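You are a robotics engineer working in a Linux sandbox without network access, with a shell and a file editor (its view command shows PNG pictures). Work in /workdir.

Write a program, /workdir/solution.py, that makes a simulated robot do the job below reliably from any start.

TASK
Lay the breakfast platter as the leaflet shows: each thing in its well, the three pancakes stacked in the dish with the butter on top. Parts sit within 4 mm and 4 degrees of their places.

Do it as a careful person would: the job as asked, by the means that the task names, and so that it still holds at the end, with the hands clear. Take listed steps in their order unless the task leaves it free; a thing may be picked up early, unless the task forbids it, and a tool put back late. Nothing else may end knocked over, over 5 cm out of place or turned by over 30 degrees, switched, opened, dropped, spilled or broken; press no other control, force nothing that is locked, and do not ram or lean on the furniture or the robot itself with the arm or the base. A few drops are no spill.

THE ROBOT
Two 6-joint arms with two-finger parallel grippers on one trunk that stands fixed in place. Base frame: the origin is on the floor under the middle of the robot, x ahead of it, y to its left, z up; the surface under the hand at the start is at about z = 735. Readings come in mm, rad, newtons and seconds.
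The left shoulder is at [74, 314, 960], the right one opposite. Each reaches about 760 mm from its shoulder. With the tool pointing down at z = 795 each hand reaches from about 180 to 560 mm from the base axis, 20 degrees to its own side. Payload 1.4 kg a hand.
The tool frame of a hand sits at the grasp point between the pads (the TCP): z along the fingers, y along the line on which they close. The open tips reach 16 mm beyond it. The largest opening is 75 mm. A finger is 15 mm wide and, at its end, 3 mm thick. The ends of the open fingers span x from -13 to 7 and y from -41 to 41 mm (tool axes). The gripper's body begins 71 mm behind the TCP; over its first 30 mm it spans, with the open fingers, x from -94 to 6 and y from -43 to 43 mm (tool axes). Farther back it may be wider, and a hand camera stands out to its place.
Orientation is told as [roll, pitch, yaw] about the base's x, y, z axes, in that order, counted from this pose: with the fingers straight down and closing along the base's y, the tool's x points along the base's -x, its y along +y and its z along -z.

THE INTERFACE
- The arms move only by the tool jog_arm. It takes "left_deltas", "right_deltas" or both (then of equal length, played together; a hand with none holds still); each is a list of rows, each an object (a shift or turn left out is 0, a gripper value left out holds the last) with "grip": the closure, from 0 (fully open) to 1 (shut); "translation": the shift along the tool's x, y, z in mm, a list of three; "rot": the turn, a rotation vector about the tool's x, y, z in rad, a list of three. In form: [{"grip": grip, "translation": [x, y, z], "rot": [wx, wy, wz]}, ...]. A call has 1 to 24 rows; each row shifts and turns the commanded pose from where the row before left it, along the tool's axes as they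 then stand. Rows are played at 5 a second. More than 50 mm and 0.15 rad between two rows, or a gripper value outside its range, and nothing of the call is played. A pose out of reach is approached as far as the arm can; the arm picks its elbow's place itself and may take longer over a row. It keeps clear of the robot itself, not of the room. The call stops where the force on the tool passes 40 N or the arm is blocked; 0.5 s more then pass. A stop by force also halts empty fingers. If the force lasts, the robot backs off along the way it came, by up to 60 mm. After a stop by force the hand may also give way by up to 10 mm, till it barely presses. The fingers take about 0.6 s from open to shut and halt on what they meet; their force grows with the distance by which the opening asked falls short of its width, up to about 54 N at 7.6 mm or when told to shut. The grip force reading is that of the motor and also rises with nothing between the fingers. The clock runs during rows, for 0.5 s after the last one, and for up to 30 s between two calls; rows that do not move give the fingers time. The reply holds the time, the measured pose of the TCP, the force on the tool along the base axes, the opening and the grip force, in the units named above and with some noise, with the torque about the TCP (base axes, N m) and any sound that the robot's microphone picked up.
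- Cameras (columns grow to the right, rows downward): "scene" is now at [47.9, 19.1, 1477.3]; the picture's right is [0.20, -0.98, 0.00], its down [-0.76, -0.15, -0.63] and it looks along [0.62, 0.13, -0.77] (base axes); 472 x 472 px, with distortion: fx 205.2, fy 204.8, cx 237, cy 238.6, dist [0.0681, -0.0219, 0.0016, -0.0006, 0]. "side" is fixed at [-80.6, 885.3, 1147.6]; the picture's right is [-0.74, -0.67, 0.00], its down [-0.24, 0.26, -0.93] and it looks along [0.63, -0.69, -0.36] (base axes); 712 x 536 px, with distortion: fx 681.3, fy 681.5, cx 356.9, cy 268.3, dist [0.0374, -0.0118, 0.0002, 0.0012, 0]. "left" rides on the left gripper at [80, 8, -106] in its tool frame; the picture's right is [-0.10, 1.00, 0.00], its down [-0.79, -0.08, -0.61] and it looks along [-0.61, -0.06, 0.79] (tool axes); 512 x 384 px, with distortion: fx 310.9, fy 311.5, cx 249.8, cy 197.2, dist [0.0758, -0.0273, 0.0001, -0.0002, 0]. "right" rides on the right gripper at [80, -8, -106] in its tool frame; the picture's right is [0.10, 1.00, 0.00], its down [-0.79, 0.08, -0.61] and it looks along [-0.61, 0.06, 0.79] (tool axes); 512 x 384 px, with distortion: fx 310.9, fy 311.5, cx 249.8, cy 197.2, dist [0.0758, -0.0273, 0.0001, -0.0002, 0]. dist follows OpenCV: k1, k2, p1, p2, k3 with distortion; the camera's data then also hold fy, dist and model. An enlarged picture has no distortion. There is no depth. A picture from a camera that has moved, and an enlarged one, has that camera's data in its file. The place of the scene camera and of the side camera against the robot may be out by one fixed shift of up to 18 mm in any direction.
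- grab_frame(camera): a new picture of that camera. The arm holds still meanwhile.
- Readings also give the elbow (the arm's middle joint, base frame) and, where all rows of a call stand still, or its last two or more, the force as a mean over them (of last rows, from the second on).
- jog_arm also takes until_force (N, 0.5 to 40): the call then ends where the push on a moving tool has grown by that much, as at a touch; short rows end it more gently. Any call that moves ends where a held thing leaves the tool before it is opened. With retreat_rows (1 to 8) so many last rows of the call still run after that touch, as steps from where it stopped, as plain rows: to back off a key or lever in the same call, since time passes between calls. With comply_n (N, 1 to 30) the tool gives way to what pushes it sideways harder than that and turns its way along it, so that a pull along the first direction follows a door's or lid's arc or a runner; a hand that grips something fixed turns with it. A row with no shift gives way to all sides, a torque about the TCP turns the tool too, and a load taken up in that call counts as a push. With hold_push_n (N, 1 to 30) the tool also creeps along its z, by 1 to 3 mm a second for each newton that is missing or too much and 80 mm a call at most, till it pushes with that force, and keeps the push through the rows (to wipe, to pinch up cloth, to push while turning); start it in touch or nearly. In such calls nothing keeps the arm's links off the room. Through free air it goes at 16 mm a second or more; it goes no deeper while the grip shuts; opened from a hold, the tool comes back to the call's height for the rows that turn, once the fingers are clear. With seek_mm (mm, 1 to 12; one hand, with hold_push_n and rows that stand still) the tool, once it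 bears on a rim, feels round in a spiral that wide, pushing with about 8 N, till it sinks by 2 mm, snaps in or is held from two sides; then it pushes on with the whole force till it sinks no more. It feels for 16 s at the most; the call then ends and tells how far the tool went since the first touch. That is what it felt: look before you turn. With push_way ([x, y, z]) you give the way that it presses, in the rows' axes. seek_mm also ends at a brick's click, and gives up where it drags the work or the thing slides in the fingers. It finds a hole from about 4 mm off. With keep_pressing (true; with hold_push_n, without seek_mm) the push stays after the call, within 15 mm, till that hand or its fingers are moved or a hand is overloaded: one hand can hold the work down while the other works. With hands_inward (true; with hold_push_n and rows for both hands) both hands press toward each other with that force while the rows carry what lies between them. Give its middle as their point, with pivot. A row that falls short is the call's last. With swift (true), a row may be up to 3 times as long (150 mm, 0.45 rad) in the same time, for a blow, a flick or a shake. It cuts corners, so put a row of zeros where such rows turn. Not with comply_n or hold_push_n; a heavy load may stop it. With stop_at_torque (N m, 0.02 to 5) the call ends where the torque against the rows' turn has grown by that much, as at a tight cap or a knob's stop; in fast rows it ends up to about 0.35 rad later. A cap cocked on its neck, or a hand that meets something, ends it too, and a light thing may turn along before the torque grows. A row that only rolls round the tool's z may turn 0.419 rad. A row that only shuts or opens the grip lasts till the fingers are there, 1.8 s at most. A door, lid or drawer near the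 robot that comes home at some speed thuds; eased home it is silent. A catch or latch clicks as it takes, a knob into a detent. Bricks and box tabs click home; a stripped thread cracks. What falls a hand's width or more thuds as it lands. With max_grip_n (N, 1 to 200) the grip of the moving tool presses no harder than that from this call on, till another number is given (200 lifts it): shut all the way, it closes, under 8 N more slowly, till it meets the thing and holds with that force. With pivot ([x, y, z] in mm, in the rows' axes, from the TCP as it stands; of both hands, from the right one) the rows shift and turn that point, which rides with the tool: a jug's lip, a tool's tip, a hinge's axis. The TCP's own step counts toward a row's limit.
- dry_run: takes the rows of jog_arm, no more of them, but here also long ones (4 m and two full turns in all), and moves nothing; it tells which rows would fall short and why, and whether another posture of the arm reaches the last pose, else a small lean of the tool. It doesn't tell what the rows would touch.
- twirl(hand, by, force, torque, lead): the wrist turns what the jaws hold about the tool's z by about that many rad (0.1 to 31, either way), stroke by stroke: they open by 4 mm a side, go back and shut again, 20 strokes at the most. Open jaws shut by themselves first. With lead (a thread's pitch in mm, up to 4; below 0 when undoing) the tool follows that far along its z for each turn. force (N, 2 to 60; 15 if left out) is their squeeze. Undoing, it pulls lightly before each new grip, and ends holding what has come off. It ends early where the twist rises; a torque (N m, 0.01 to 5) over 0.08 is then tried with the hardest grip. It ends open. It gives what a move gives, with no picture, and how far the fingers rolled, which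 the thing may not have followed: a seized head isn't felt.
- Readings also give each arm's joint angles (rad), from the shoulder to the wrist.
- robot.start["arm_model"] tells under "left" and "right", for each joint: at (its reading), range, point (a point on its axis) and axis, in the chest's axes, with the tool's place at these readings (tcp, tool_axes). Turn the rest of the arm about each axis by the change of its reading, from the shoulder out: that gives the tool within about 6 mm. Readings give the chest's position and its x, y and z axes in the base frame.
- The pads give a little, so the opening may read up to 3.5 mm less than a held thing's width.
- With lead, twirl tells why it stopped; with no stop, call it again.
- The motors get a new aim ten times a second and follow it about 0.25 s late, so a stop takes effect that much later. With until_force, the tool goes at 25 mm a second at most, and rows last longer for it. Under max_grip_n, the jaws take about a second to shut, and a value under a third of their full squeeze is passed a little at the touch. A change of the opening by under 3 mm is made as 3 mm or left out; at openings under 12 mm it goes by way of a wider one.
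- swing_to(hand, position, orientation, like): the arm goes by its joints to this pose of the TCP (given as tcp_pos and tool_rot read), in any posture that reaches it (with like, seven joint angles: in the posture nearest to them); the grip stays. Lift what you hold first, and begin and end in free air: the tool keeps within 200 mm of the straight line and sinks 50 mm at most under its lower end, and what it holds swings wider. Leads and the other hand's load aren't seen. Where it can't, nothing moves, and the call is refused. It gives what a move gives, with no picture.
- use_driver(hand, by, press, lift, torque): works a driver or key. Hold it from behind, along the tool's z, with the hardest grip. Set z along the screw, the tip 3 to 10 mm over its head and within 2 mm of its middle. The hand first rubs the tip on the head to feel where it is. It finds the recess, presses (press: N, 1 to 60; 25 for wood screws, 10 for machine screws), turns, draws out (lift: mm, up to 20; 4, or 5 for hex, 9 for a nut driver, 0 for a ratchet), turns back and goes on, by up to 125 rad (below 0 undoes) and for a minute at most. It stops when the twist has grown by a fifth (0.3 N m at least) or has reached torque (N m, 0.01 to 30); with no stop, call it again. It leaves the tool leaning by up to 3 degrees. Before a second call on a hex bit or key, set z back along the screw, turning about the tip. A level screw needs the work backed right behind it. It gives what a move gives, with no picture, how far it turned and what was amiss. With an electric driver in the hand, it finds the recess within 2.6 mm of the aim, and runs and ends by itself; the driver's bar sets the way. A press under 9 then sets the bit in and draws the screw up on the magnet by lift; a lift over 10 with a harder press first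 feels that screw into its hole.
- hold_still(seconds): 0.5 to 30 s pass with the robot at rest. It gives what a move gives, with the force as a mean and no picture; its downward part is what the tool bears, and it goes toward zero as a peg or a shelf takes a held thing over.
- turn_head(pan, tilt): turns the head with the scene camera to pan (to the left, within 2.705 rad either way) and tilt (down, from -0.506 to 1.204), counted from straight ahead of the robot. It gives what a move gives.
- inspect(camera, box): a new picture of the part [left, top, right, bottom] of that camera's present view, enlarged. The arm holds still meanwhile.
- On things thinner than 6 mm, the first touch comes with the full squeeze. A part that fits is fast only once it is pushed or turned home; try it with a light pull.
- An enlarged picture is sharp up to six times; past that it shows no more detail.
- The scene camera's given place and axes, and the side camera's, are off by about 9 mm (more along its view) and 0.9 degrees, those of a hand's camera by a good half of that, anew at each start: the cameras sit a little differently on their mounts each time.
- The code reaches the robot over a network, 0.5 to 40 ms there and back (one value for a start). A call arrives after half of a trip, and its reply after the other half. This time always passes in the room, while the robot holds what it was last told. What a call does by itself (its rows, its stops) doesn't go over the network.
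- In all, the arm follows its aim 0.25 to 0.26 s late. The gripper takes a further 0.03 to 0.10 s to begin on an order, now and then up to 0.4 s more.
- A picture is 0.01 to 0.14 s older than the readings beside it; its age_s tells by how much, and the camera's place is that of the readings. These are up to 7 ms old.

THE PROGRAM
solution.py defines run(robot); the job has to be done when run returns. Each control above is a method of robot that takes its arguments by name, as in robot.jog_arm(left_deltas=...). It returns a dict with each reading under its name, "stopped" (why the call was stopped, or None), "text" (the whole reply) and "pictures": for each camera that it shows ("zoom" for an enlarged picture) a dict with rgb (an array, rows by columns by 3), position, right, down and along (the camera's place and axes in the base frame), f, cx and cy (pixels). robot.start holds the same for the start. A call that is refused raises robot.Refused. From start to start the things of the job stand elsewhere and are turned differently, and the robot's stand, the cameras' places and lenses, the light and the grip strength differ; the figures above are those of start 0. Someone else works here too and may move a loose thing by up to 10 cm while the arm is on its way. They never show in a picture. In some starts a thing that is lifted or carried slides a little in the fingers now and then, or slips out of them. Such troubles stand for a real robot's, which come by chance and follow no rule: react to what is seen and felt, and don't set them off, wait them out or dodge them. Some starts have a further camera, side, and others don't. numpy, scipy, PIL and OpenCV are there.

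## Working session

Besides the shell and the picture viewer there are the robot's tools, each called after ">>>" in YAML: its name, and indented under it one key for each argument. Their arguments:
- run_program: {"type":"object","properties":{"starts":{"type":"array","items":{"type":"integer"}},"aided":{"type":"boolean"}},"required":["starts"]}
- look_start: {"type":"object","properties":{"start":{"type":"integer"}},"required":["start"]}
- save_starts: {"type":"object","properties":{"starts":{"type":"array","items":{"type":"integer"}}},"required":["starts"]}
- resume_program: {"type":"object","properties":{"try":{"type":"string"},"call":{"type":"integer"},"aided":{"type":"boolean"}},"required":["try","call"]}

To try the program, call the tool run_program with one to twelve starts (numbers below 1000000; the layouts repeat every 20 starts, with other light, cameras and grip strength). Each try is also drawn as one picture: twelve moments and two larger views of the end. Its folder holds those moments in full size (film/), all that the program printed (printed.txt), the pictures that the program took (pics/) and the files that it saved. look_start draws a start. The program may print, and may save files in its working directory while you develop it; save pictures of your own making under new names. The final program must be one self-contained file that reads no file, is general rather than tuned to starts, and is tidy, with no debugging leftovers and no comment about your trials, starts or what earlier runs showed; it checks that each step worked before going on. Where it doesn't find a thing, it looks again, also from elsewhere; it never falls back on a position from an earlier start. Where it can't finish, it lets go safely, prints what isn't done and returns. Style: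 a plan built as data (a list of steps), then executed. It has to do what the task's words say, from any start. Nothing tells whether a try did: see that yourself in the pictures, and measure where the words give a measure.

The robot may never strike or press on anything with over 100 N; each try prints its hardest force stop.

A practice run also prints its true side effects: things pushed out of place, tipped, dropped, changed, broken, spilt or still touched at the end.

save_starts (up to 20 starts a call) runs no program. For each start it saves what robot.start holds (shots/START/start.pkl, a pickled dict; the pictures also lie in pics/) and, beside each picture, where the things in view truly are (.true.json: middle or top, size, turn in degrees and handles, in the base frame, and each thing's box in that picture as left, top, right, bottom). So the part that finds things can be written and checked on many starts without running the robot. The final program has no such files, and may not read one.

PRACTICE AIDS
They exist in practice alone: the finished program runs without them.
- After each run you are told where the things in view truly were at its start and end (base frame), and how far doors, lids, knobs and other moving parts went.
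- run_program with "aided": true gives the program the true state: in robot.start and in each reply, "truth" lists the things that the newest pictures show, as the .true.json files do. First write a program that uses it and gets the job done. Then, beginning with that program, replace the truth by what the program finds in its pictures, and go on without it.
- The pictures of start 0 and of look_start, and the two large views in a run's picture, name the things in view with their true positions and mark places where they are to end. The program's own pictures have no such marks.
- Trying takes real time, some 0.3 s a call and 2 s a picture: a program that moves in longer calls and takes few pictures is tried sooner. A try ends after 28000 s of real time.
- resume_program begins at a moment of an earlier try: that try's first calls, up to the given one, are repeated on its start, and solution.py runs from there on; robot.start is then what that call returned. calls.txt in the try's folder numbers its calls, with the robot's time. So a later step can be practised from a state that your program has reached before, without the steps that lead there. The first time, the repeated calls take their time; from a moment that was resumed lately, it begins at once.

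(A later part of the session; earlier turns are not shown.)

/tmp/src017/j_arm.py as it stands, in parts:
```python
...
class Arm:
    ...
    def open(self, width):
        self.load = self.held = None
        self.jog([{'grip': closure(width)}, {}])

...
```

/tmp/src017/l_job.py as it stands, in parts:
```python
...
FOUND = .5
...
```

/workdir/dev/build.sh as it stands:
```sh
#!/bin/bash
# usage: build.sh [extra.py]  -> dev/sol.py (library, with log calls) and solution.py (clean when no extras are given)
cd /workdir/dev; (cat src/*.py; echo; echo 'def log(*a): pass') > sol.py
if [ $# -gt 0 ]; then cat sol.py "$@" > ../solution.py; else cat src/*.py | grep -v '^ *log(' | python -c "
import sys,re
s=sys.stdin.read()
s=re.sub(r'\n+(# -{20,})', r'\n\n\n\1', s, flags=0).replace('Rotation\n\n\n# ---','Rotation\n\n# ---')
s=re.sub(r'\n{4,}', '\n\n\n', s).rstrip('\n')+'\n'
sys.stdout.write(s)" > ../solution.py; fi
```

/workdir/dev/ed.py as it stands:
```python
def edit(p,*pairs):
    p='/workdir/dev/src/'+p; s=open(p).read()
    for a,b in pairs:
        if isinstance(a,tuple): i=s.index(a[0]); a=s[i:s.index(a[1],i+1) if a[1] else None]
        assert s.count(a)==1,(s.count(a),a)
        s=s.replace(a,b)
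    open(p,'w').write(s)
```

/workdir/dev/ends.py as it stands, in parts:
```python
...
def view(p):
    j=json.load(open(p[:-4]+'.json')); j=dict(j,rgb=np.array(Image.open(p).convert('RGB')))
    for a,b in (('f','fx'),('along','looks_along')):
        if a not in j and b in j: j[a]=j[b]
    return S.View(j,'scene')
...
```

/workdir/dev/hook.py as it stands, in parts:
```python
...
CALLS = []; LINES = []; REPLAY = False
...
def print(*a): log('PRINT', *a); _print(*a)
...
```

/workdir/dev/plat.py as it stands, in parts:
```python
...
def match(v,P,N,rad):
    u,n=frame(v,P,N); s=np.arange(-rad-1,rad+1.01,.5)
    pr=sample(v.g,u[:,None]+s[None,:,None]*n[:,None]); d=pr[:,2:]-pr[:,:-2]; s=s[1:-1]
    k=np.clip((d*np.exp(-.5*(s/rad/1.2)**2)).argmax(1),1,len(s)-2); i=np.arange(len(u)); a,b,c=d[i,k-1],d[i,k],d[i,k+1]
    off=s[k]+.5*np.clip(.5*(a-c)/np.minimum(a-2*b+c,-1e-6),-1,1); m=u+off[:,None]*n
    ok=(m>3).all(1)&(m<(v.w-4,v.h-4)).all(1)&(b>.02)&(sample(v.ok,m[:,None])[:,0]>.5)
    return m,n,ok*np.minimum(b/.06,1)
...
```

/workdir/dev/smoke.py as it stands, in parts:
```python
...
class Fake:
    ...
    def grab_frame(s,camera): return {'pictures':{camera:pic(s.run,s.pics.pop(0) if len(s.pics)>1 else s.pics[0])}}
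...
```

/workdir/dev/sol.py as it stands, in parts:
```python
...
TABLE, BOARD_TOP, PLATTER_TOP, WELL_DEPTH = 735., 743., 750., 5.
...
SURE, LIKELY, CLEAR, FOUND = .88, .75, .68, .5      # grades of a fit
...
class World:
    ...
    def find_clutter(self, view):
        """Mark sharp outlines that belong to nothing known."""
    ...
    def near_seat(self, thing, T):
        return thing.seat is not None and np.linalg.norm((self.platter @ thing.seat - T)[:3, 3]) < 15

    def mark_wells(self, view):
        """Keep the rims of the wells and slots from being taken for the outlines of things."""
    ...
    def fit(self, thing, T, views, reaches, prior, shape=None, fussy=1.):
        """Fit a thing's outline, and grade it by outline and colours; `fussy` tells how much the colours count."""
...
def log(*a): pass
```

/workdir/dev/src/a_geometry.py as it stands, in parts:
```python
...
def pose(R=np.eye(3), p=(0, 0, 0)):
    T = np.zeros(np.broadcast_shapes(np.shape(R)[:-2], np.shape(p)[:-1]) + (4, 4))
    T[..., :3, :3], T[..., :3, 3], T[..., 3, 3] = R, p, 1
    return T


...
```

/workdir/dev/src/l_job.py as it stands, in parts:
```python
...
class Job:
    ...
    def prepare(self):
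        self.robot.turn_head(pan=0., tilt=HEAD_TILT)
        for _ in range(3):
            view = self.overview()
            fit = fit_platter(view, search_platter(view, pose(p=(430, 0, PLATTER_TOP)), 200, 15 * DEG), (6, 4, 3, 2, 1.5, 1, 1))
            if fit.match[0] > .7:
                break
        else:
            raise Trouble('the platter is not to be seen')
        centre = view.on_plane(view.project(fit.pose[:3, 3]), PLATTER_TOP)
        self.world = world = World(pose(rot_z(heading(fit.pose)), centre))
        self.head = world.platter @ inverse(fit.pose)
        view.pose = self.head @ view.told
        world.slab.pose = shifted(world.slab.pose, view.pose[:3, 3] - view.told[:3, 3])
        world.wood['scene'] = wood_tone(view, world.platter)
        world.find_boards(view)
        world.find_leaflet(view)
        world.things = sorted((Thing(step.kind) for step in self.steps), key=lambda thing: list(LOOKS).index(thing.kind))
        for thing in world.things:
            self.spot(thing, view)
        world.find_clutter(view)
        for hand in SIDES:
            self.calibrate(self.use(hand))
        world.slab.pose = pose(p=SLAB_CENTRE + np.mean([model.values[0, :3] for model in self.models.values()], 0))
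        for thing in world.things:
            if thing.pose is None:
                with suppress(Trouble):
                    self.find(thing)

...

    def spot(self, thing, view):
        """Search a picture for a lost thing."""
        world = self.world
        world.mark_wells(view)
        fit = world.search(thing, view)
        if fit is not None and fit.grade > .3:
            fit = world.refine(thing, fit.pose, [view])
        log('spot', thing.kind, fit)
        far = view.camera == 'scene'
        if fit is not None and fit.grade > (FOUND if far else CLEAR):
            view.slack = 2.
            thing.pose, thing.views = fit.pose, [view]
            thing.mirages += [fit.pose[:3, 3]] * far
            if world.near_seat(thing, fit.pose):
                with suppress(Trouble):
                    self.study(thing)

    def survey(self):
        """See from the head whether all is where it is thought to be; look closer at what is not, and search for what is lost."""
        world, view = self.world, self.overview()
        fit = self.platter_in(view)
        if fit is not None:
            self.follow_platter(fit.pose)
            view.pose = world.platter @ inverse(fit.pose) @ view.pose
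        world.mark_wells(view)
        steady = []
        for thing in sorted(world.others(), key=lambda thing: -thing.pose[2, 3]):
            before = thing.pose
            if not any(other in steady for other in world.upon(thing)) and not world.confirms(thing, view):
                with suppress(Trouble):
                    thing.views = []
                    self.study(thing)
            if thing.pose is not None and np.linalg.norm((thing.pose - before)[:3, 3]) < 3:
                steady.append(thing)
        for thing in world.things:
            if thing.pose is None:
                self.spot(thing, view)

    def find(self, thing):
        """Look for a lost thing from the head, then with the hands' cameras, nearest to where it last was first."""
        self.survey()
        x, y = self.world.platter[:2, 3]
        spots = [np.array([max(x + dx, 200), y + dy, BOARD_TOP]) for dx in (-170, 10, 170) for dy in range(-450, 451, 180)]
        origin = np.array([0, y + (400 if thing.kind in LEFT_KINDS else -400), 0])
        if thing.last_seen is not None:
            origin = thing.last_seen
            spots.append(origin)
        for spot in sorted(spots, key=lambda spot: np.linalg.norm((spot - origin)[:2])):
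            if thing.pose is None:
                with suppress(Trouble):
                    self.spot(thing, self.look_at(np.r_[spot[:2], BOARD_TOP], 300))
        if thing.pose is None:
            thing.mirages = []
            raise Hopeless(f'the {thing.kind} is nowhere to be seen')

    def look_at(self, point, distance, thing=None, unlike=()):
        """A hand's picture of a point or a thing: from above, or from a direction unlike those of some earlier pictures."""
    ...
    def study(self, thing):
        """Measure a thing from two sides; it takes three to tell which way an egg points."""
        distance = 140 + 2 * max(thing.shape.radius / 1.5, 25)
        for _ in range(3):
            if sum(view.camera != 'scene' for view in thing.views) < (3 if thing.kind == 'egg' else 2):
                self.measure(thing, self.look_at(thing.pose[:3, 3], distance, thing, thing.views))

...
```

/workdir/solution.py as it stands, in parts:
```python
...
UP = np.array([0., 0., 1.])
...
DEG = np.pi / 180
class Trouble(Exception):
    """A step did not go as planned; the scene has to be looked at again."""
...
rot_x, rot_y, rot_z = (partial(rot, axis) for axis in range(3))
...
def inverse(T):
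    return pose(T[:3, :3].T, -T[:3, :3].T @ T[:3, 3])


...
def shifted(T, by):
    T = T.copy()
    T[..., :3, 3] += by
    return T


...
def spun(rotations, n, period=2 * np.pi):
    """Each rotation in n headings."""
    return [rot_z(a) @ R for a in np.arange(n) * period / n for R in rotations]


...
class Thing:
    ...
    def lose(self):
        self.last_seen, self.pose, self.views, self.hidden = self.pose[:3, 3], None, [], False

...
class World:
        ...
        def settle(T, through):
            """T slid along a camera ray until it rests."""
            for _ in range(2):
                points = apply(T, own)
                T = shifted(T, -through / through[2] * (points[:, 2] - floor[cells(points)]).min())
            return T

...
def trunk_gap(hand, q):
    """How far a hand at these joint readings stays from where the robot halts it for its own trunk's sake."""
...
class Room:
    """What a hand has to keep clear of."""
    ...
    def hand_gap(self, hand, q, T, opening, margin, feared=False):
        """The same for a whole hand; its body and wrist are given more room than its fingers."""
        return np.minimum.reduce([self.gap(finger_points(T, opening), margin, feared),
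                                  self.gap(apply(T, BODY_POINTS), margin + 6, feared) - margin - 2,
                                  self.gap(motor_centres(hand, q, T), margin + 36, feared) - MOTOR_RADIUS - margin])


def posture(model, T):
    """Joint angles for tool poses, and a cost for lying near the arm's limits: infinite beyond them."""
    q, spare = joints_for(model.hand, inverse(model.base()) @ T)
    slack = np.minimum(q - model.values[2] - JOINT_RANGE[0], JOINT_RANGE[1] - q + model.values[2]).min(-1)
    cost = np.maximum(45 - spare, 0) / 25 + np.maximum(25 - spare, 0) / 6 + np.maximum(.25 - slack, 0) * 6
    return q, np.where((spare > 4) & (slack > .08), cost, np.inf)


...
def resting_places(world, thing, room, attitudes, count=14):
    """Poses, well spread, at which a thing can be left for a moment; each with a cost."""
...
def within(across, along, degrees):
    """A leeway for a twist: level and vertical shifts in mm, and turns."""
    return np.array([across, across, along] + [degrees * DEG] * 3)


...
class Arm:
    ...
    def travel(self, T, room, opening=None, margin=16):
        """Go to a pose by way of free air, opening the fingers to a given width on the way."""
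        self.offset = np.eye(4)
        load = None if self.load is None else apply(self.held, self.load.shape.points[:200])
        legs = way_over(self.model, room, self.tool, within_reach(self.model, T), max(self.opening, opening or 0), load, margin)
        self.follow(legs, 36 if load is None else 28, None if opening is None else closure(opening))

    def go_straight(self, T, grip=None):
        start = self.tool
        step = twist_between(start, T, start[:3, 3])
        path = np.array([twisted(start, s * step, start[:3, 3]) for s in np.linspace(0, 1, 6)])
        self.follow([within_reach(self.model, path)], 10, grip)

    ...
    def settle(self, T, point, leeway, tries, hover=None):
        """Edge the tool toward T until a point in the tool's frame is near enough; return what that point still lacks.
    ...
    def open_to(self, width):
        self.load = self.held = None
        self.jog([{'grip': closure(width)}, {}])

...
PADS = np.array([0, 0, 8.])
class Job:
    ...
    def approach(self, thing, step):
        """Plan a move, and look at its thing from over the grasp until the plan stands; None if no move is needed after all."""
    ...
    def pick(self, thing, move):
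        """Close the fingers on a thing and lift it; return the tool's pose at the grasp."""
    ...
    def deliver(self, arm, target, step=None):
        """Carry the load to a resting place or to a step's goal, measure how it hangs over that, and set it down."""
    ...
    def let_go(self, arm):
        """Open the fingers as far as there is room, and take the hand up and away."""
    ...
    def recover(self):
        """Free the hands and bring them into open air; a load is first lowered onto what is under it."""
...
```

```bash
cd /workdir; ls runs/*/log.txt | wc -l; ls runs/*/calls.pkl 2>/dev/null | wc -l; python - <<'EOF'
import glob,re,collections,numpy as np
g=collections.defaultdict(list); s=collections.defaultdict(list)
for f in sorted(glob.glob('/workdir/runs/0[3-6]*/log.txt')):
    for l in open(f):
        m=re.match(r'\[(\d+)\] confirm ([a-z ]+) p\[.*? g([\d.]+) m([\d.]+) s([\d.]+)',l)
        if m: g[m[2]].append(float(m[3]))
        m=re.match(r'\[(\d+)\] spot ([a-z ]+) p\[.*? g([\d.]+) m([\d.]+) s([\d.]+)',l)
        if m and int(m[1])>20: s[m[2]].append(float(m[3]))
for k in g: print('confirm',k,len(g[k]),np.percentile(g[k],[5,25,50,90]).round(2))
for k in s: print('spot',k,len(s[k]),np.percentile(s[k],[5,25,50,90]).round(2))
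EOF
grep -h 'spot egg p' runs/0[3-6]*/log.txt | grep -v '^\[[0-9]\] ' | grep -v '^\[1[0-9]\] ' | head -30; cat dev/ed.py
```

```text
105
68
confirm butter 59 [0.5  0.69 0.94 1.  ]
confirm pancake 134 [0.42 0.91 0.94 0.97]
confirm cruet 60 [0.73 0.76 0.81 0.9 ]
confirm cup 64 [0.84 0.89 0.91 0.95]
confirm pot 55 [0.86 0.87 0.88 0.99]
confirm napkin 65 [0.68 0.76 0.8  0.98]
confirm dish 46 [0.9  0.93 0.96 0.99]
confirm lid 66 [0.75 0.93 0.99 1.  ]
confirm egg 66 [0.66 0.87 0.97 1.  ]
confirm spoon 38 [0.49 0.84 0.91 0.95]
confirm fork 53 [0.87 0.97 0.97 0.99]
confirm egg cup 51 [0.82 0.85 0.86 0.96]
spot egg cup 4 [0.8  0.86 0.92 0.97]
spot pancake 33 [0.12 0.24 0.3  0.75]
spot cruet 41 [0.3  0.4  0.45 0.68]
spot butter 10 [0.11 0.12 0.17 0.95]
spot cup 2 [0.71 0.72 0.72 0.74]
spot napkin 1 [0.76 0.76 0.76 0.76]
spot spoon 58 [0.23 0.35 0.56 0.81]
spot fork 129 [0.03 0.15 0.28 0.5 ]
def edit(p,*pairs):
    p='/workdir/dev/src/'+p; s=open(p).read()
    for a,b in pairs:
        if isinstance(a,tuple): i=s.index(a[0]); a=s[i:s.index(a[1],i+1) if a[1] else None]
        assert s.count(a)==1,(s.count(a),a)
        s=s.replace(a,b)
    open(p,'w').write(s)
```

```bash
cd /workdir/dev && python - <<'EOF'
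from ed import edit
edit('l_job.py',
("""        for thing in world.things:
            self.spot(thing, view)
        world.find_clutter(view)""","""        self.spot_all(view, FOUND)
        world.find_clutter(view)"""),
('''    def spot(self, thing, view):
        """Search a picture for a lost thing."""''','''    def spot(self, thing, view, least_grade):
        """Search a picture for a lost thing."""'''),
("""        far = view.camera == 'scene'
        if fit is not None and fit.grade > (FOUND if far else CLEAR):
""","""        if fit is not None and fit.grade > least_grade:
"""),
("""            thing.mirages += [fit.pose[:3, 3]] * far
            if world.near_seat(thing, fit.pose):
                with suppress(Trouble):
                    self.study(thing)
""","""            thing.mirages += [fit.pose[:3, 3]] * (view.camera == 'scene')
            if world.near_seat(thing, fit.pose):
                with suppress(Trouble):
                    self.study(thing)

    def spot_all(self, view, least_grade):
        for thing in self.world.things:
            if thing.pose is None:
                self.spot(thing, view, least_grade)
"""),
("""        world.mark_wells(view)
        steady = []
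""","""        self.spot_all(view, CLEAR)      # first, as what is lost may hide part of what is known
        world.mark_wells(view)
        steady = []
"""),
("""                steady.append(thing)
        for thing in world.things:
            if thing.pose is None:
                self.spot(thing, view)
""","""                steady.append(thing)
        self.spot_all(view, FOUND)
"""),
("self.spot(thing, self.look_at(np.r_[spot[:2], BOARD_TOP], 300))","self.spot(thing, self.look_at(np.r_[spot[:2], BOARD_TOP], 300), CLEAR)"),
)
EOF
grep -n 'self.spot' src/*.py; cat src/i_planner.py | sed -n 1,140p
```

```text
src/l_job.py:70:        self.spot_all(view, FOUND)
src/l_job.py:133:                self.spot(thing, view, least_grade)
src/l_job.py:142:        self.spot_all(view, CLEAR)      # first, as what is lost may hide part of what is known
src/l_job.py:153:        self.spot_all(view, FOUND)
src/l_job.py:167:                    self.spot(thing, self.look_at(np.r_[spot[:2], BOARD_TOP], 300), CLEAR)


# ---------------------------------------------------------------- planning

CLUTTER_TOP = TABLE + 125
MOVE_COST = 3.
# Spare opening, room around the fingers, whether unknown things count, and the cost of doing without.
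CLEARANCES = ((4, 0, False, 7), (4, 2, False, 2), (9, 2, False, 1), (9, 4, False, .8), (18, 4, False, .6),
              (18, 10, False, .4), (9, 2, True, 2.5))
GRAZE = 2.5         # how far the fingertips may be aimed into a surface if there is no other way
SLIDE = 30.         # how far a load may slide down in the fingers unnoticed
# Sideways bows of a path in mm: of its whole length, and of its two halves against each other.
BOWS = np.array(list(product(range(-200, 201, 20), range(-80, 81, 20))))


class Room:
    """What a hand has to keep clear of."""

    def __init__(self, world, without=None):
        self.world, self.heights, self.failures = world, world.heights(without), world.failures

        def slab(margin):
            covered = (np.abs(grid_in(world.slab.pose)) < np.add((155, 440), margin)).all(-1)
            return covered * np.float32(world.slab.pose[2, 3] + 30 + margin)
        self.solid = np.maximum.reduce([self.heights, world.leaflet, slab(4)])
        self.feared = np.maximum.reduce([self.solid, slab(14), world.clutter * np.float32(CLUTTER_TOP)])
        self.front, self.grown = world.slab.pose[0, 3] + 155, {}

    @cached_property
    def hazard(self):
        """How bad it would be to drop something at each place: the taller what stands there, the worse; also off the table."""
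        standing = self.feared - self.world.ground
        hazard = np.minimum(standing / 25, .4) + np.minimum(standing / 45, 2) ** 2
        hazard = np.maximum(hazard, 2 * ~self.world.on_table.reshape(hazard.shape))
        return cv2.GaussianBlur(cv2.dilate(hazard, disc(14)), (0, 0), 12 / CELL).reshape(-1)

    def gap(self, points, margin, feared=False):
        """The least height of the points above anything within `margin` mm of them."""
        if (margin, feared) not in self.grown:
            self.grown[margin, feared] = cv2.dilate(self.feared if feared else self.solid, disc(margin)).reshape(-1)
        return (points[..., 2] - self.grown[margin, feared][cells(points)]).min(-1)

    def hand_gap(self, hand, q, T, opening, margin, feared=False):
        """The same for a whole hand; its body and wrist are given more room than its fingers."""
        return np.minimum.reduce([self.gap(finger_points(T, opening), margin, feared),
                                  self.gap(apply(T, BODY_POINTS), margin + 6, feared) - margin - 2,
                                  self.gap(motor_centres(hand, q, T), margin + 36, feared) - MOTOR_RADIUS - margin])


def posture(model, T):
    """Joint angles for tool poses, and a cost for lying near the arm's limits: infinite beyond them."""
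    q, spare = joints_for(model.hand, inverse(model.base()) @ T)
    slack = np.minimum(q - model.values[2] - JOINT_RANGE[0], JOINT_RANGE[1] - q + model.values[2]).min(-1)
    cost = np.maximum(45 - spare, 0) / 25 + np.maximum(25 - spare, 0) / 6 + np.maximum(.25 - slack, 0) * 6
    return q, np.where((spare > 4) & (slack > .08), cost, np.inf)


def strain(model, T, width, room, slant):
    """How awkward it is to hold something of that width with the tool at each of the poses T."""
    q, cost = posture(model, T)
    tilt = np.arccos(np.clip(-T[..., 2, 2], -1, 1)) / DEG
    ok = np.isfinite(cost) & (tilt < 63) & (np.abs(T[..., 2, 1]) < slant)
    width = np.broadcast_to(width, cost.shape)
    ok[ok] = room.hand_gap(model.hand, q[ok], T[ok], width[ok] + 4, 0) > -GRAZE
    q, T, tilt, width = q[ok], T[ok], tilt[ok], width[ok]
    extra = (tilt / 40) ** 2 + (np.maximum(tilt - 35, 0) / 15) ** 2 + 5 * np.abs(T[:, 2, 1])
    for spare, margin, feared, price in CLEARANCES:
        extra += price * (room.hand_gap(model.hand, q, T, np.minimum(width + spare, FULL_OPENING), margin, feared) < .8)
    for hand, tool in room.failures:
        extra += 2.5 * (hand == model.hand) * (angle_between(tool, T) < .35) * (np.linalg.norm((T - tool)[:, :3, 3], axis=1) < 30)
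    gap = trunk_gap(model.hand, q - model.bend(q))
    cost[ok] += np.where(gap > 0, extra + np.maximum(22 - gap, 0) / 6, np.inf)
    return np.where(ok, cost, np.inf)


def way_out(T):
    """A direction that leads straight out from between the fingers: upward, and close to the robot also away from it."""
    way = np.array([np.clip((235 - T[0, 3]) / 100, 0, .45), 0, 1])
    return unit(way - (way @ T[:3, 1]) * T[:3, 1])


def levelled(T, depth=8.):
    """Tool poses turned about their pads until the fingers close on a level line."""
    y = unit(T[..., :3, 1] * (1, 1, 0))
    z = unit(T[..., :3, 2] - y * (y * T[..., :3, 2]).sum(-1, keepdims=True))
    level = T.copy()
    level[..., :3, :] = np.stack([np.cross(y, z), y, z, T[..., :3, 3] + depth * (T[..., :3, 2] - z)], -1)
    return level


LYING = spun([rot_y(np.pi / 2)], 12)
# How each kind may be put down on the way; upright if it is not listed.
RESTING_ATTITUDES = {'cup': spun(FLAT, 12) + spun([rot_y(-np.pi / 2) @ rot_z(a * DEG) for a in (-124, 0, 124)], 6),
                     'butter': spun(FLAT, 4, np.pi / 2), 'fork': spun(FLAT, 12), 'spoon': spun(FLAT, 12),
                     'napkin': LYING, 'cruet': FLAT + LYING, 'pot': FLAT + LYING, 'egg cup': FLAT + LYING,
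                     'egg': spun([rot_y(1.85)], 12)}
# The cost of putting a thing down on its side.
RISK_OF_ROLLING = {'egg': 4., 'cruet': .7, 'cup': 12., 'pot': 25., 'egg cup': 12.}


def cradled(cup, world):
    """The poses in which an egg cup holds an egg that does not point up yet."""
    if cup.pose[2, 2] < .99 or not world.on_platter(cup.pose):
        return []
    return [(pose(R, cup.pose[:3, 3] + (34.4 - 3 * R[2, 2] ** 2) * UP + 4.6 * R[:, 2]), 0.)
            for R in tilts((25, 8), (50, 12), (75, 12))]


def resting_places(world, thing, room, attitudes, count=14):
    """Poses, well spread, at which a thing can be left for a moment; each with a cost."""
    shape, platter = thing.shape, world.platter
    high, low = cv2.dilate(room.feared, disc(8)).reshape(-1), cv2.erode(room.heights, disc(8)).reshape(-1)
    spots = apply(platter, np.insert(np.mgrid[-170:171:10, -400:401:10].reshape(2, -1).T, 2, 0, axis=1).astype(float))
    places = [place for cup in world.others() if thing.kind == 'egg' and cup.kind == 'egg cup' for place in cradled(cup, world)]
    for R in attitudes:
        points = shape.points[:150] @ R.T
        lift = -(shape.vertices @ R[2]).min()
        under = cells(spots[:, None] + points)
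        level = high[under].max(1)
        flat = (level - low[under].min(1) < .5) & (level < PLATTER_TOP + 1) & world.on_table[under].all(1)
        free = np.c_[spots[flat, :2], level[flat]]
        chosen = []
        if len(free):
            aside = np.abs(free[:, 1] - platter[1, 3])
            nearest = 60 + aside.max() - aside
            while len(chosen) < count and nearest.max() > 30:
                chosen.append(free[nearest.argmax()])
                nearest = np.minimum(nearest, np.linalg.norm(free - chosen[-1], axis=1) * (1.3 - aside / 500))
        risk = RISK_OF_ROLLING.get(thing.kind, 0.) * (R[2, 2] < .5)
        places += [(pose(R, spot + lift * UP), risk) for spot in chosen]
    return places


@dataclass
class Move:
    """One pick and place: the hand, the tool's pose in the thing's frame, and where the thing is to go."""
    hand: str
    grasp: np.ndarray
    held: np.ndarray            # the thing's pose in the tool's frame once the fingers have shut
    width: float
```

```bash
cd /workdir/dev; sed -n 140,270p src/i_planner.py; cat src/h_hand.py
```

```text
    width: float
    target: np.ndarray
    final: bool


def plan_move(world, models, thing, goal, ready=None):
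    """The first move of the easiest way to the goal, or to any resting place if there is no goal.

    `ready` is a hand that hovers over the thing, with its tool's pose; grasps close to that are preferred.
    """
    room, table, attitudes = Room(world, thing), GRASPS[thing.kind], RESTING_ATTITUDES.get(thing.kind, FLAT)
    side = on_edge(thing.kind, thing.pose)
    if side:        # set it down leaning so far that it falls flat
        table, attitudes, goal = EDGE_GRASPS[side], spun([rot_x(side * 35 * DEG)], 12), None

    def strains(tools, spare=0):
        return np.array([strain(models[hand], tools, table.width + spare, room, table.slant) for hand in SIDES])

    def release_strains(tools):
        """The load never sits in the fingers just as planned: a release costs more if that can spoil it."""
        return strains(tools) + 3 * np.isinf(sum(strains(tools @ pose(rot_y(a)), 2) for a in (-3 * DEG, 3 * DEG)))

    tools = thing.pose @ table.poses
    slant = np.abs(tools[..., 2, 1])
    pick = np.hstack([strains(tools, 3), strains(levelled(tools), 3 + 12 * slant) + np.where(slant < .6, 12 * slant, np.inf)])
    pick, tools = pick + table.cost, np.vstack([tools, levelled(tools)])
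    if ready is not None:
        pick[list(SIDES).index(ready[0])] -= np.maximum(1.2 - 2 * angle_between(ready[1], tools), 0)
    places = [] if goal is None else [(goal, 0.)]
    put = np.array([1.3 * release_strains(T @ table.poses).min(1) for T, _ in places]).reshape((-1,) + pick[:, 0].shape)
    if goal is None or (pick.min(1) + put[0]).min() > MOVE_COST + 2:
        here, end = thing.pose[:3, 3], (thing.pose if goal is None else goal)[:3, 3]
        stops = [(T, risk + (np.linalg.norm(T[:3, 3] - (here, end), axis=1).sum() - np.linalg.norm(end - here)) / 500)
                 for T, risk in resting_places(world, thing, room, attitudes)]
        there = np.array([strains(T @ table.poses, 3).min(1) + risk / 2 for T, risk in stops]).reshape((-1,) + put.shape[1:])
        onward = np.zeros(len(stops)) if goal is None else np.full(len(stops), np.inf)
        for _ in range(0 if goal is None else 3):
            best = np.concatenate([put, there + onward[:, None, None]]).min(0)
            onward = (there + table.cost + best).min((1, 2)) + MOVE_COST
        places, put = places + stops, np.concatenate([put, there + onward[:, None, None]])
    total = pick.min(1) + put
    if not np.isfinite(total).any():
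        raise Hopeless(f'no way to move the {thing.kind}')
    place, hand, grasp = np.unravel_index(total.argmin(), total.shape)
    variant, target = pick[hand, :, grasp].argmin(), places[place][0]
    log('cost', total.min())
    return Move(list(SIDES)[hand], inverse(thing.pose) @ tools[variant, grasp],
                inverse(table.poses[variant % len(table.poses), grasp]), table.width[grasp], target, target is goal)


def viewpoints(model, room, target, distance, leans, margin=16):
    """Tool poses in free air from which the hand's camera sees a point ahead of the fingers; their joint angles; costs."""
    mount = model.mount()
    sight = mount[:3, :3] @ unit(np.array([0, -.27, 1]))
    upright = pose(aligning(DOWN @ sight, -UP) @ DOWN)
    upright[:3, 3] = distance * UP - upright[:3, :3] @ mount[:3, 3]
    T = np.array([pose(lean @ rot_z(roll), target) for lean in leans for roll in around(18)]) @ upright
    q, cost = posture(model, T)
    ok = np.isfinite(cost) & (T[:, 2, 2] < -.3)
    ok[ok] = room.hand_gap(model.hand, q[ok], T[ok], FULL_OPENING, margin, True) > margin
    ok[ok] = trunk_gap(model.hand, q[ok] - model.values[2]) > 15
    return T[ok], q[ok], cost[ok]


def within_reach(model, T):
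    """Tool poses drawn toward the shoulder, and turned at the wrist, as far as is needed to reach them."""
    base = model.base()
    for _ in range(3):
        lack = np.maximum(5 - joints_for(model.hand, inverse(base) @ T)[1], 0)
        wrist = T[..., :3, 3] - T[..., :3, :3] @ WRIST_TO_TCP
        T = shifted(T, unit((shoulder(model.hand) - wrist) * (1, 1, 0)) * lack[..., None])
    q = np.clip(joints_for(model.hand, inverse(base) @ T)[0], *(JOINT_RANGE + model.values[2] + [[.06], [-.06]]))
    return base @ forward(model.hand, q)


def crossing(model, start, end, level):
    """Tool poses from one pose to another; with `level`, such that a load turns about the vertical where it can."""
    hand, base, t = model.hand, model.base(), np.linspace(0, 1, 25)[:, None]
    q0, q1 = (joints_for(hand, inverse(base) @ T)[0] for T in (start, end))
    path = base @ forward(hand, q0 + t * (q1 - q0))
    change = end[:3, :3] @ start[:3, :3].T
    yaw = 2 * np.arctan2(change[1, 0] - change[0, 1], 1 + np.trace(change))
    for spin in sorted(yaw + np.array([-2, 0, 2]) * np.pi, key=abs) if level else ():
        rest, even = turn_of(rot_z(-spin) @ change), path.copy()
        even[:, :3, :3] = [rot_z(spin * s) @ turn(rest * s) @ start[:3, :3] for s in t.ravel()]
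        q, cost = posture(model, within_reach(model, even))
        if np.isfinite(cost[2:-2]).all() and np.abs(np.diff(q, axis=0)).max() < .5:
            return even
    return path


def arch(heights):
    """The lowest curve over each row of heights that does not sag anywhere."""
    i, j, k = np.ogrid[(slice(heights.shape[-1]),) * 3]
    chords = heights[..., i] + (heights[..., j] - heights[..., i]) * (k - i) / np.maximum(j - i, 1)
    return np.where((i <= k) & (k <= j), chords, -np.inf).max((-3, -2))


def way_over(model, room, start, end, opening, load=None, margin=16):
    """Three legs of tool poses: up, across just above everything on the way, and down.

    A load stays in front of the robot, and goes round what would suffer if it fell.
    """
    def joints(T):
        return joints_for(model.hand, inverse(model.base()) @ T)[0]

    def headroom(T):
        gap = room.hand_gap(model.hand, joints(T), T, opening, margin, True)
        return gap if load is None else np.minimum(gap, room.gap(apply(T, load), margin, True) - SLIDE)

    across = direct = crossing(model, start, end, load is not None)
    if load is not None:
        bows = BOWS @ np.sin(np.outer((1, 2), np.linspace(0, np.pi, len(direct))))
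        across = pose(direct[:, :3, :3], direct[:, :3, 3] + bows[..., None] * unit(np.cross(UP, (end - start)[:3, 3])))
        across[..., 0, 3] += arch(np.maximum(room.front + margin - apply(across, load)[..., 0].min(-1), 0))
    for _ in range(2):
        across[..., 2, 3] = arch(across[..., 2, 3] + np.maximum(margin - headroom(across), 0))
        across = within_reach(model, across)
    if load is not None:
        points, q = apply(across, load), joints(across)
        risk = room.hazard[cells(points)].mean(-1) + (points[..., 2].min(-1) - TABLE) / 300
        length = np.linalg.norm(np.gradient(across[..., :3, 3], axis=1), axis=-1)
        awkward = [headroom(across) < margin - 4, trunk_gap(model.hand, q - model.values[2]) < 15,
                   angle_between(across, direct) > .1, np.abs(np.gradient(q, axis=1)).max(-1) > .25]
        cost = length * risk + 100 * sum(awkward) + np.minimum(posture(model, across)[1], 5)
        log('bow', BOWS[cost.sum(1).argmin()], cost.sum(1)[len(BOWS) // 2], cost.sum(1).min())
        across = across[cost.sum(1).argmin()]
    up, down = (within_reach(model, np.array([shifted(T, share * (top - T)[:3, 3]) for share in np.linspace(0, 1, 6)]))
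                for T, top in ((start, across[0]), (end, across[-1])))
    return [up, across, down[::-1]]



# ---------------------------------------------------------------- the hand's shape and its grasps

FULL_OPENING, GRIP_STEP = 75., 3.
# Sections through a finger, in tool axes: z, front edge x, back edge x, thickness.
FINGER = np.array([(16, 7, -6, 3), (6, 7.5, -14, 4.5), (-5, 8, -23, 6), (-15, 8.5, -32, 8), (-25, 9, -42, 12),
                   (-33, 9.5, -54, 15.5), (-41, 10, -68, 19), (-47, 10.5, -93, 22), (-62, 11, -94, 23)])
FINGER_POINTS = np.array([(x, y, z) for z, front, back, thick in FINGER
                          for x in np.linspace(back, front, int((front - back) / (7 + thick / 2)) + 2)
                          for y in ((0, thick) if z > 10 or x in (back, front) else (thick,))])
BODY_POINTS = np.array([(x, y, -66) for x in np.linspace(-96, 8, 6) for y in np.linspace(-43, 43, 5)]
                       + [(x, y, z) for x in (-100, 6) for y in (-43, -14, 14, 43) for z in (-82, -102)]
                       + [(x, 0, -111) for x in (20, 40, 60)]
                       + [(x, y, z) for x, z in ((71, -113), (88, -99), (103, -117)) for y in (-20, 0, 20)], float)
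OUTERMOST = np.vstack([BODY_POINTS[[0, 4, 25, 29]], BODY_POINTS[30:46], BODY_POINTS[-9:], [(0, 0, 0)]])
MOTOR_RADIUS = 42.


def finger_points(T, opening):
    """Points on the fingers, for any array of tool poses and openings."""
    half = np.asarray(opening)[..., None, None] / 2 * T[..., None, :3, 1]
    return np.concatenate([apply(T, FINGER_POINTS) + half, apply(T, FINGER_POINTS * (1, -1, 1)) - half], -2)


def motor_centres(hand, q, T):
    """The middles of the three wrist motors, for any array of joint angles and their tool poses."""
    azimuth, pitch = -SIDES[hand] * q[..., 0], q[..., 1:4].sum(-1, keepdims=True) - np.pi / 2
    radial = np.stack([np.cos(azimuth), np.sin(azimuth), 0 * azimuth], -1)
    wrist = T[..., :3, 3] - T[..., :3, :3] @ WRIST_TO_TCP
    return np.stack([wrist, wrist + 72 * (radial * np.sin(pitch) + UP * np.cos(pitch)),
                     wrist - 74 * (radial * np.cos(pitch) - UP * np.sin(pitch))], -2)


def trunk_gap(hand, q):
    """How far a hand at these joint readings stays from where the robot halts it for its own trunk's sake."""
    T = forward(hand, q)
    points, motors = apply(T, OUTERMOST), motor_centres(hand, q, T)

    def from_slab(p):
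        return np.linalg.norm(np.maximum(np.abs(p - (27, 0, 835)) - (128, 440, 30), 0), axis=-1).min(-1)

    def from_column(p):
        d = np.abs(p - shoulder(hand) + 30 * UP)
        return np.linalg.norm(np.maximum(d - 65 * UP, 0), axis=-1).min(-1)
    return np.minimum.reduce([from_slab(points) - 16, from_slab(motors) - 62,
                              from_column(points) - 66, from_column(motors) - 130])


def hand_triangles(opening):
    """What hides things from the hand's own camera, slightly enlarged."""
    def skin(sections):
        rings = np.array([[(x0, y0, z), (x1, y0, z), (x1, y1, z), (x0, y1, z)] for z, x0, x1, y0, y1 in sections])
        a, b = rings[:-1], rings[1:]
        a2, b2 = np.roll(a, 1, 1), np.roll(b, 1, 1)
        return np.stack([a, a2, b, a2, b2, b], 2).reshape(-1, 3, 3)
    finger = skin([(z + 2, back - 1, front + 1, opening / 2 - 1 - z / 40, opening / 2 + thick + 2)
                   for z, front, back, thick in FINGER[[0, 3, 7, 8]]])
    faces = np.vstack([finger, finger * (1, -1, 1), skin([(z, -94, 10, -66, 66) for z in (-59, -100)])])
    return np.vstack([faces, faces[:, ::-1]])


@dataclass
class Spot:
    """Where the pads meet a thing that stands as it is meant to; heights count from its bottom."""
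    width: float
    height: float
    tips: float = 0.            # the least height of the fingertips
    x: float = 0.
    y: float = 0.
    yaw: float = 0.             # degrees
    lean: float = 0.            # degrees
    depth: float = 8.           # how far the tips reach past the spot
    cost: float = 0.
    pitches: range = range(-140, 141, 7)    # degrees about the line on which the fingers close


class Grasps:
    """The tool's poses in a thing's frame: [variant that the thing's symmetry makes equal, type of grasp]."""

    def __init__(self, kind, force, symmetry, spots, frame=np.eye(3)):
        bottom = (SHAPES[kind].vertices @ frame)[:, 2].min()
        poses, rows = [], []
        for spot in spots:
            for pitch in spot.pitches:
                R = rot_x(spot.lean * DEG) @ rot_z(spot.yaw * DEG) @ rot_y(pitch * DEG) @ DOWN
                drop = max(-R[2] @ (x, 0, spot.depth) for x in FINGER[0, 1:3])
                at = np.array([spot.x, spot.y, bottom + max(spot.height, spot.tips + drop)])
                poses.append(pose(frame) @ pose(R, at - (FINGER[0, 0] - spot.depth) * R[:, 2]))
                rows.append((spot.width, spot.cost))
        self.poses = np.array([pose(rot_z(a)) for a in around(symmetry)])[:, None] @ np.array(poses)
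        self.force, (self.width, self.cost) = force, np.array(rows).T
        self.slant = .9 if kind in RIVALS else .5       # the greatest slope of the line on which the fingers close


STEEP = range(-48, 49, 4)
CUTLERY_SPOTS = [Spot(19.2, tips + 3.5, tips, x, yaw=yaw, cost=cost + shallow, pitches=STEEP) for yaw in (0, 180)
                 for x, cost in ((3.5, .5), (-10, .1), (-25, 0), (-45, .5), (-67, 1)) for tips, shallow in ((5.5, 0), (7.5, 1))]
CUTLERY_SPOTS += [Spot(4.9, 7, 3, x, yaw=yaw, depth=4, pitches=pitches)        # by the neck, where room is scarce
                  for yaw, x, pitches in ((0, 19.5, range(-28, 1, 4)), (180, 22, range(-28, -11, 4)))]
GRASPS = {kind: Grasps(kind, *rest) for kind, rest in {      # force, symmetry, spots
    'dish': (200, 36, [Spot(3.6, 20, 12.5, x, 63.6, yaw, lean=-6, pitches=STEEP[::2]) for x, yaw in ((-3.4, 0), (3.4, 180))]),
    'pancake': (200, 36, [Spot(56, 13, 4), Spot(56, 17, 8, cost=.7)]),
    'butter': (1, 4, [Spot(22.2, 8, 3, pitches=STEEP), Spot(22.2, 12, 7, cost=1, pitches=STEEP),
                      Spot(22.2, 7.6, -20, depth=6, cost=2)]),
    'egg cup': (30, 36, [Spot(42, 35, depth=11)]),
    'egg': (10, 36, [Spot(42.6, 24), Spot(42.6, 24, depth=4, cost=1.5)]
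            + [Spot(54, 27, lean=lean, cost=2, pitches=range(1)) for lean in (-90, 90)]),
    'cruet': (30, 36, [Spot(41.6, 32), Spot(41.6, 42, cost=.5)]),
    'pot': (30, 36, [Spot(46, 20, 9), Spot(46, 30, cost=.5)]),
    'lid': (30, 36, [Spot(14.6, 22, 14)]),
    'cup': (30, 1, [Spot(58, 38, yaw=side + yaw, cost=abs(yaw) / 60) for side in (0, 180) for yaw in range(-30, 31, 10)]
            + [Spot(58, 38, yaw=side + yaw, cost=5, pitches=pitches)        # for when it has fallen and rests on its handle
               for side, pitches in ((0, range(-119, -27, 7)), (180, range(28, 120, 7))) for yaw in (-56, 56)]),
    'napkin': (12, 1, [Spot(32, 16, 8.5, x, yaw=yaw, cost=abs(x) / 45, pitches=STEEP) for yaw in (0, 180) for x in (0, -28, 28)],
               rot_y(-np.pi / 2)),
    'fork': (30, 1, CUTLERY_SPOTS),
    'spoon': (30, 1, CUTLERY_SPOTS),
}.items()}
# For cutlery that has fallen on either narrow side: by the upper half of the handle.
EDGE_SPOTS = [Spot(15.8, 13, 10, x, yaw=yaw, depth=4, cost=abs(x + 25) / 40, pitches=STEEP)
              for yaw in (0, 180) for x in (0, -25, -45, -67)]
EDGE_GRASPS = {side: Grasps('fork', 30, 1, EDGE_SPOTS, rot_x(-side * np.pi / 2)) for side in (1, -1)}


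def symmetries(kind, steps):
    """Turns about a thing's own axis that make no difference to the job."""
    count = len(GRASPS[kind].poses)
    return pose(rot_z(around(steps if count > 4 else count)))
```

```bash
cd /workdir/dev && cat > amnesia.py <<'EOF'

# ---- dev: forget things just after they were put in place, and lay the spoon or fork on its edge once
_A = {}
_init = Job.__init__
def _ji(s, robot):
    _init(s, robot)
    rng = _A['rng'] = np.random.default_rng(int(abs(robot.start['left_tcp_pos'][0] * 977 + robot.start['pictures']['left']['position'][1] * 311)))
    _A['forget'] = {s.steps[8]} | {s.steps[i] for i in rng.choice([2, 3, 4, 9], 2, replace=False)} | {s.steps[rng.choice([1, 5, 6, 7, 10, 11])]}
    _A['edge'] = {s.steps[12]}
Job.__init__ = _ji
_put = Job.put
def _p(s, move, step, origin, grasp):
    if move.final and step in _A['forget'] and s.arms[move.hand].load is step.thing:
        _A['forget'].remove(step); arm = s.arms[move.hand]; thing = arm.load
        s.deliver(arm, move.target, step); s.let_go(arm); thing.lose()
        raise Trouble('practice: forgotten')
    return _put(s, move, step, origin, grasp)
Job.put = _p
def _truth(s, thing, tag):
    r = s.robot.grab_frame(camera='scene')
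    t = [t for t in r.get('truth') or [] if thing.kind in t['name']]
    T = thing.pose
    log('TRUTH', tag, thing.kind, (t[0]['centre'], t[0]['yaw'], t[0]['tilt']) if t else None, 'seen', None if T is None else (T[:3, 3], T[2, :3]))
_work = Job.work_on
def _w(s, step):
    if len(CALLS) > 1000: raise Trouble('practice ends')
    thing, rng = step.thing, _A['rng']
    if step in _A['edge'] and thing.pose is not None:
        _A['edge'].remove(step)
        try:
            move = s.approach(thing, s.steps[0])
            s.pick(thing, move); arm = s.arms[move.hand]; room = Room(s.world, thing)
            places = resting_places(s.world, thing, room, spun([rot_x(rng.choice([-1, 1]) * 80 * DEG)], 12))
            for lift in range(10, 60, 4):
                T = np.array([shifted(P, lift * UP) for P, _ in places]) @ inverse(arm.held)
                q, cost = posture(arm.model, T); ok = np.isfinite(cost)
                ok[ok] = (room.hand_gap(arm.hand, q[ok], T[ok], 30, 4, True) > 5) & (trunk_gap(arm.hand, q[ok]) > 15)
                if ok.any(): break
            T = T[np.where(ok, cost + rng.uniform(0, 2, len(ok)), np.inf).argmin()]
            arm.travel(shifted(T, 30 * UP), room); arm.go_straight(T); arm.settle(T, PADS, within(2, 2, 3), 3)
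            thing.pose = shifted(arm.tool @ arm.held, -lift * UP); arm.open_to(32); arm.go_straight(shifted(T, 80 * UP)); arm.open_to(75)
            log('dropped', lift); thing.lose(); _truth(s, thing, 'dropped')
        except Trouble as t: print(t); s.recover()
        return
    _work(s, step)
    if step.kind == 'spoon': _truth(s, thing, 'after')
Job.work_on = _w
EOF
bash build.sh && cp ../solution.py clean062.py && rm -rf src062 && cp -r src src062 && bash build.sh hook.py amnesia.py && python -c "
import importlib.util as u; s=u.spec_from_file_location('x','/workdir/solution.py'); import sys; m=u.module_from_spec(s); sys.modules['x']=m; s.loader.exec_module(m); print('ok')"
```

```text
ok
```

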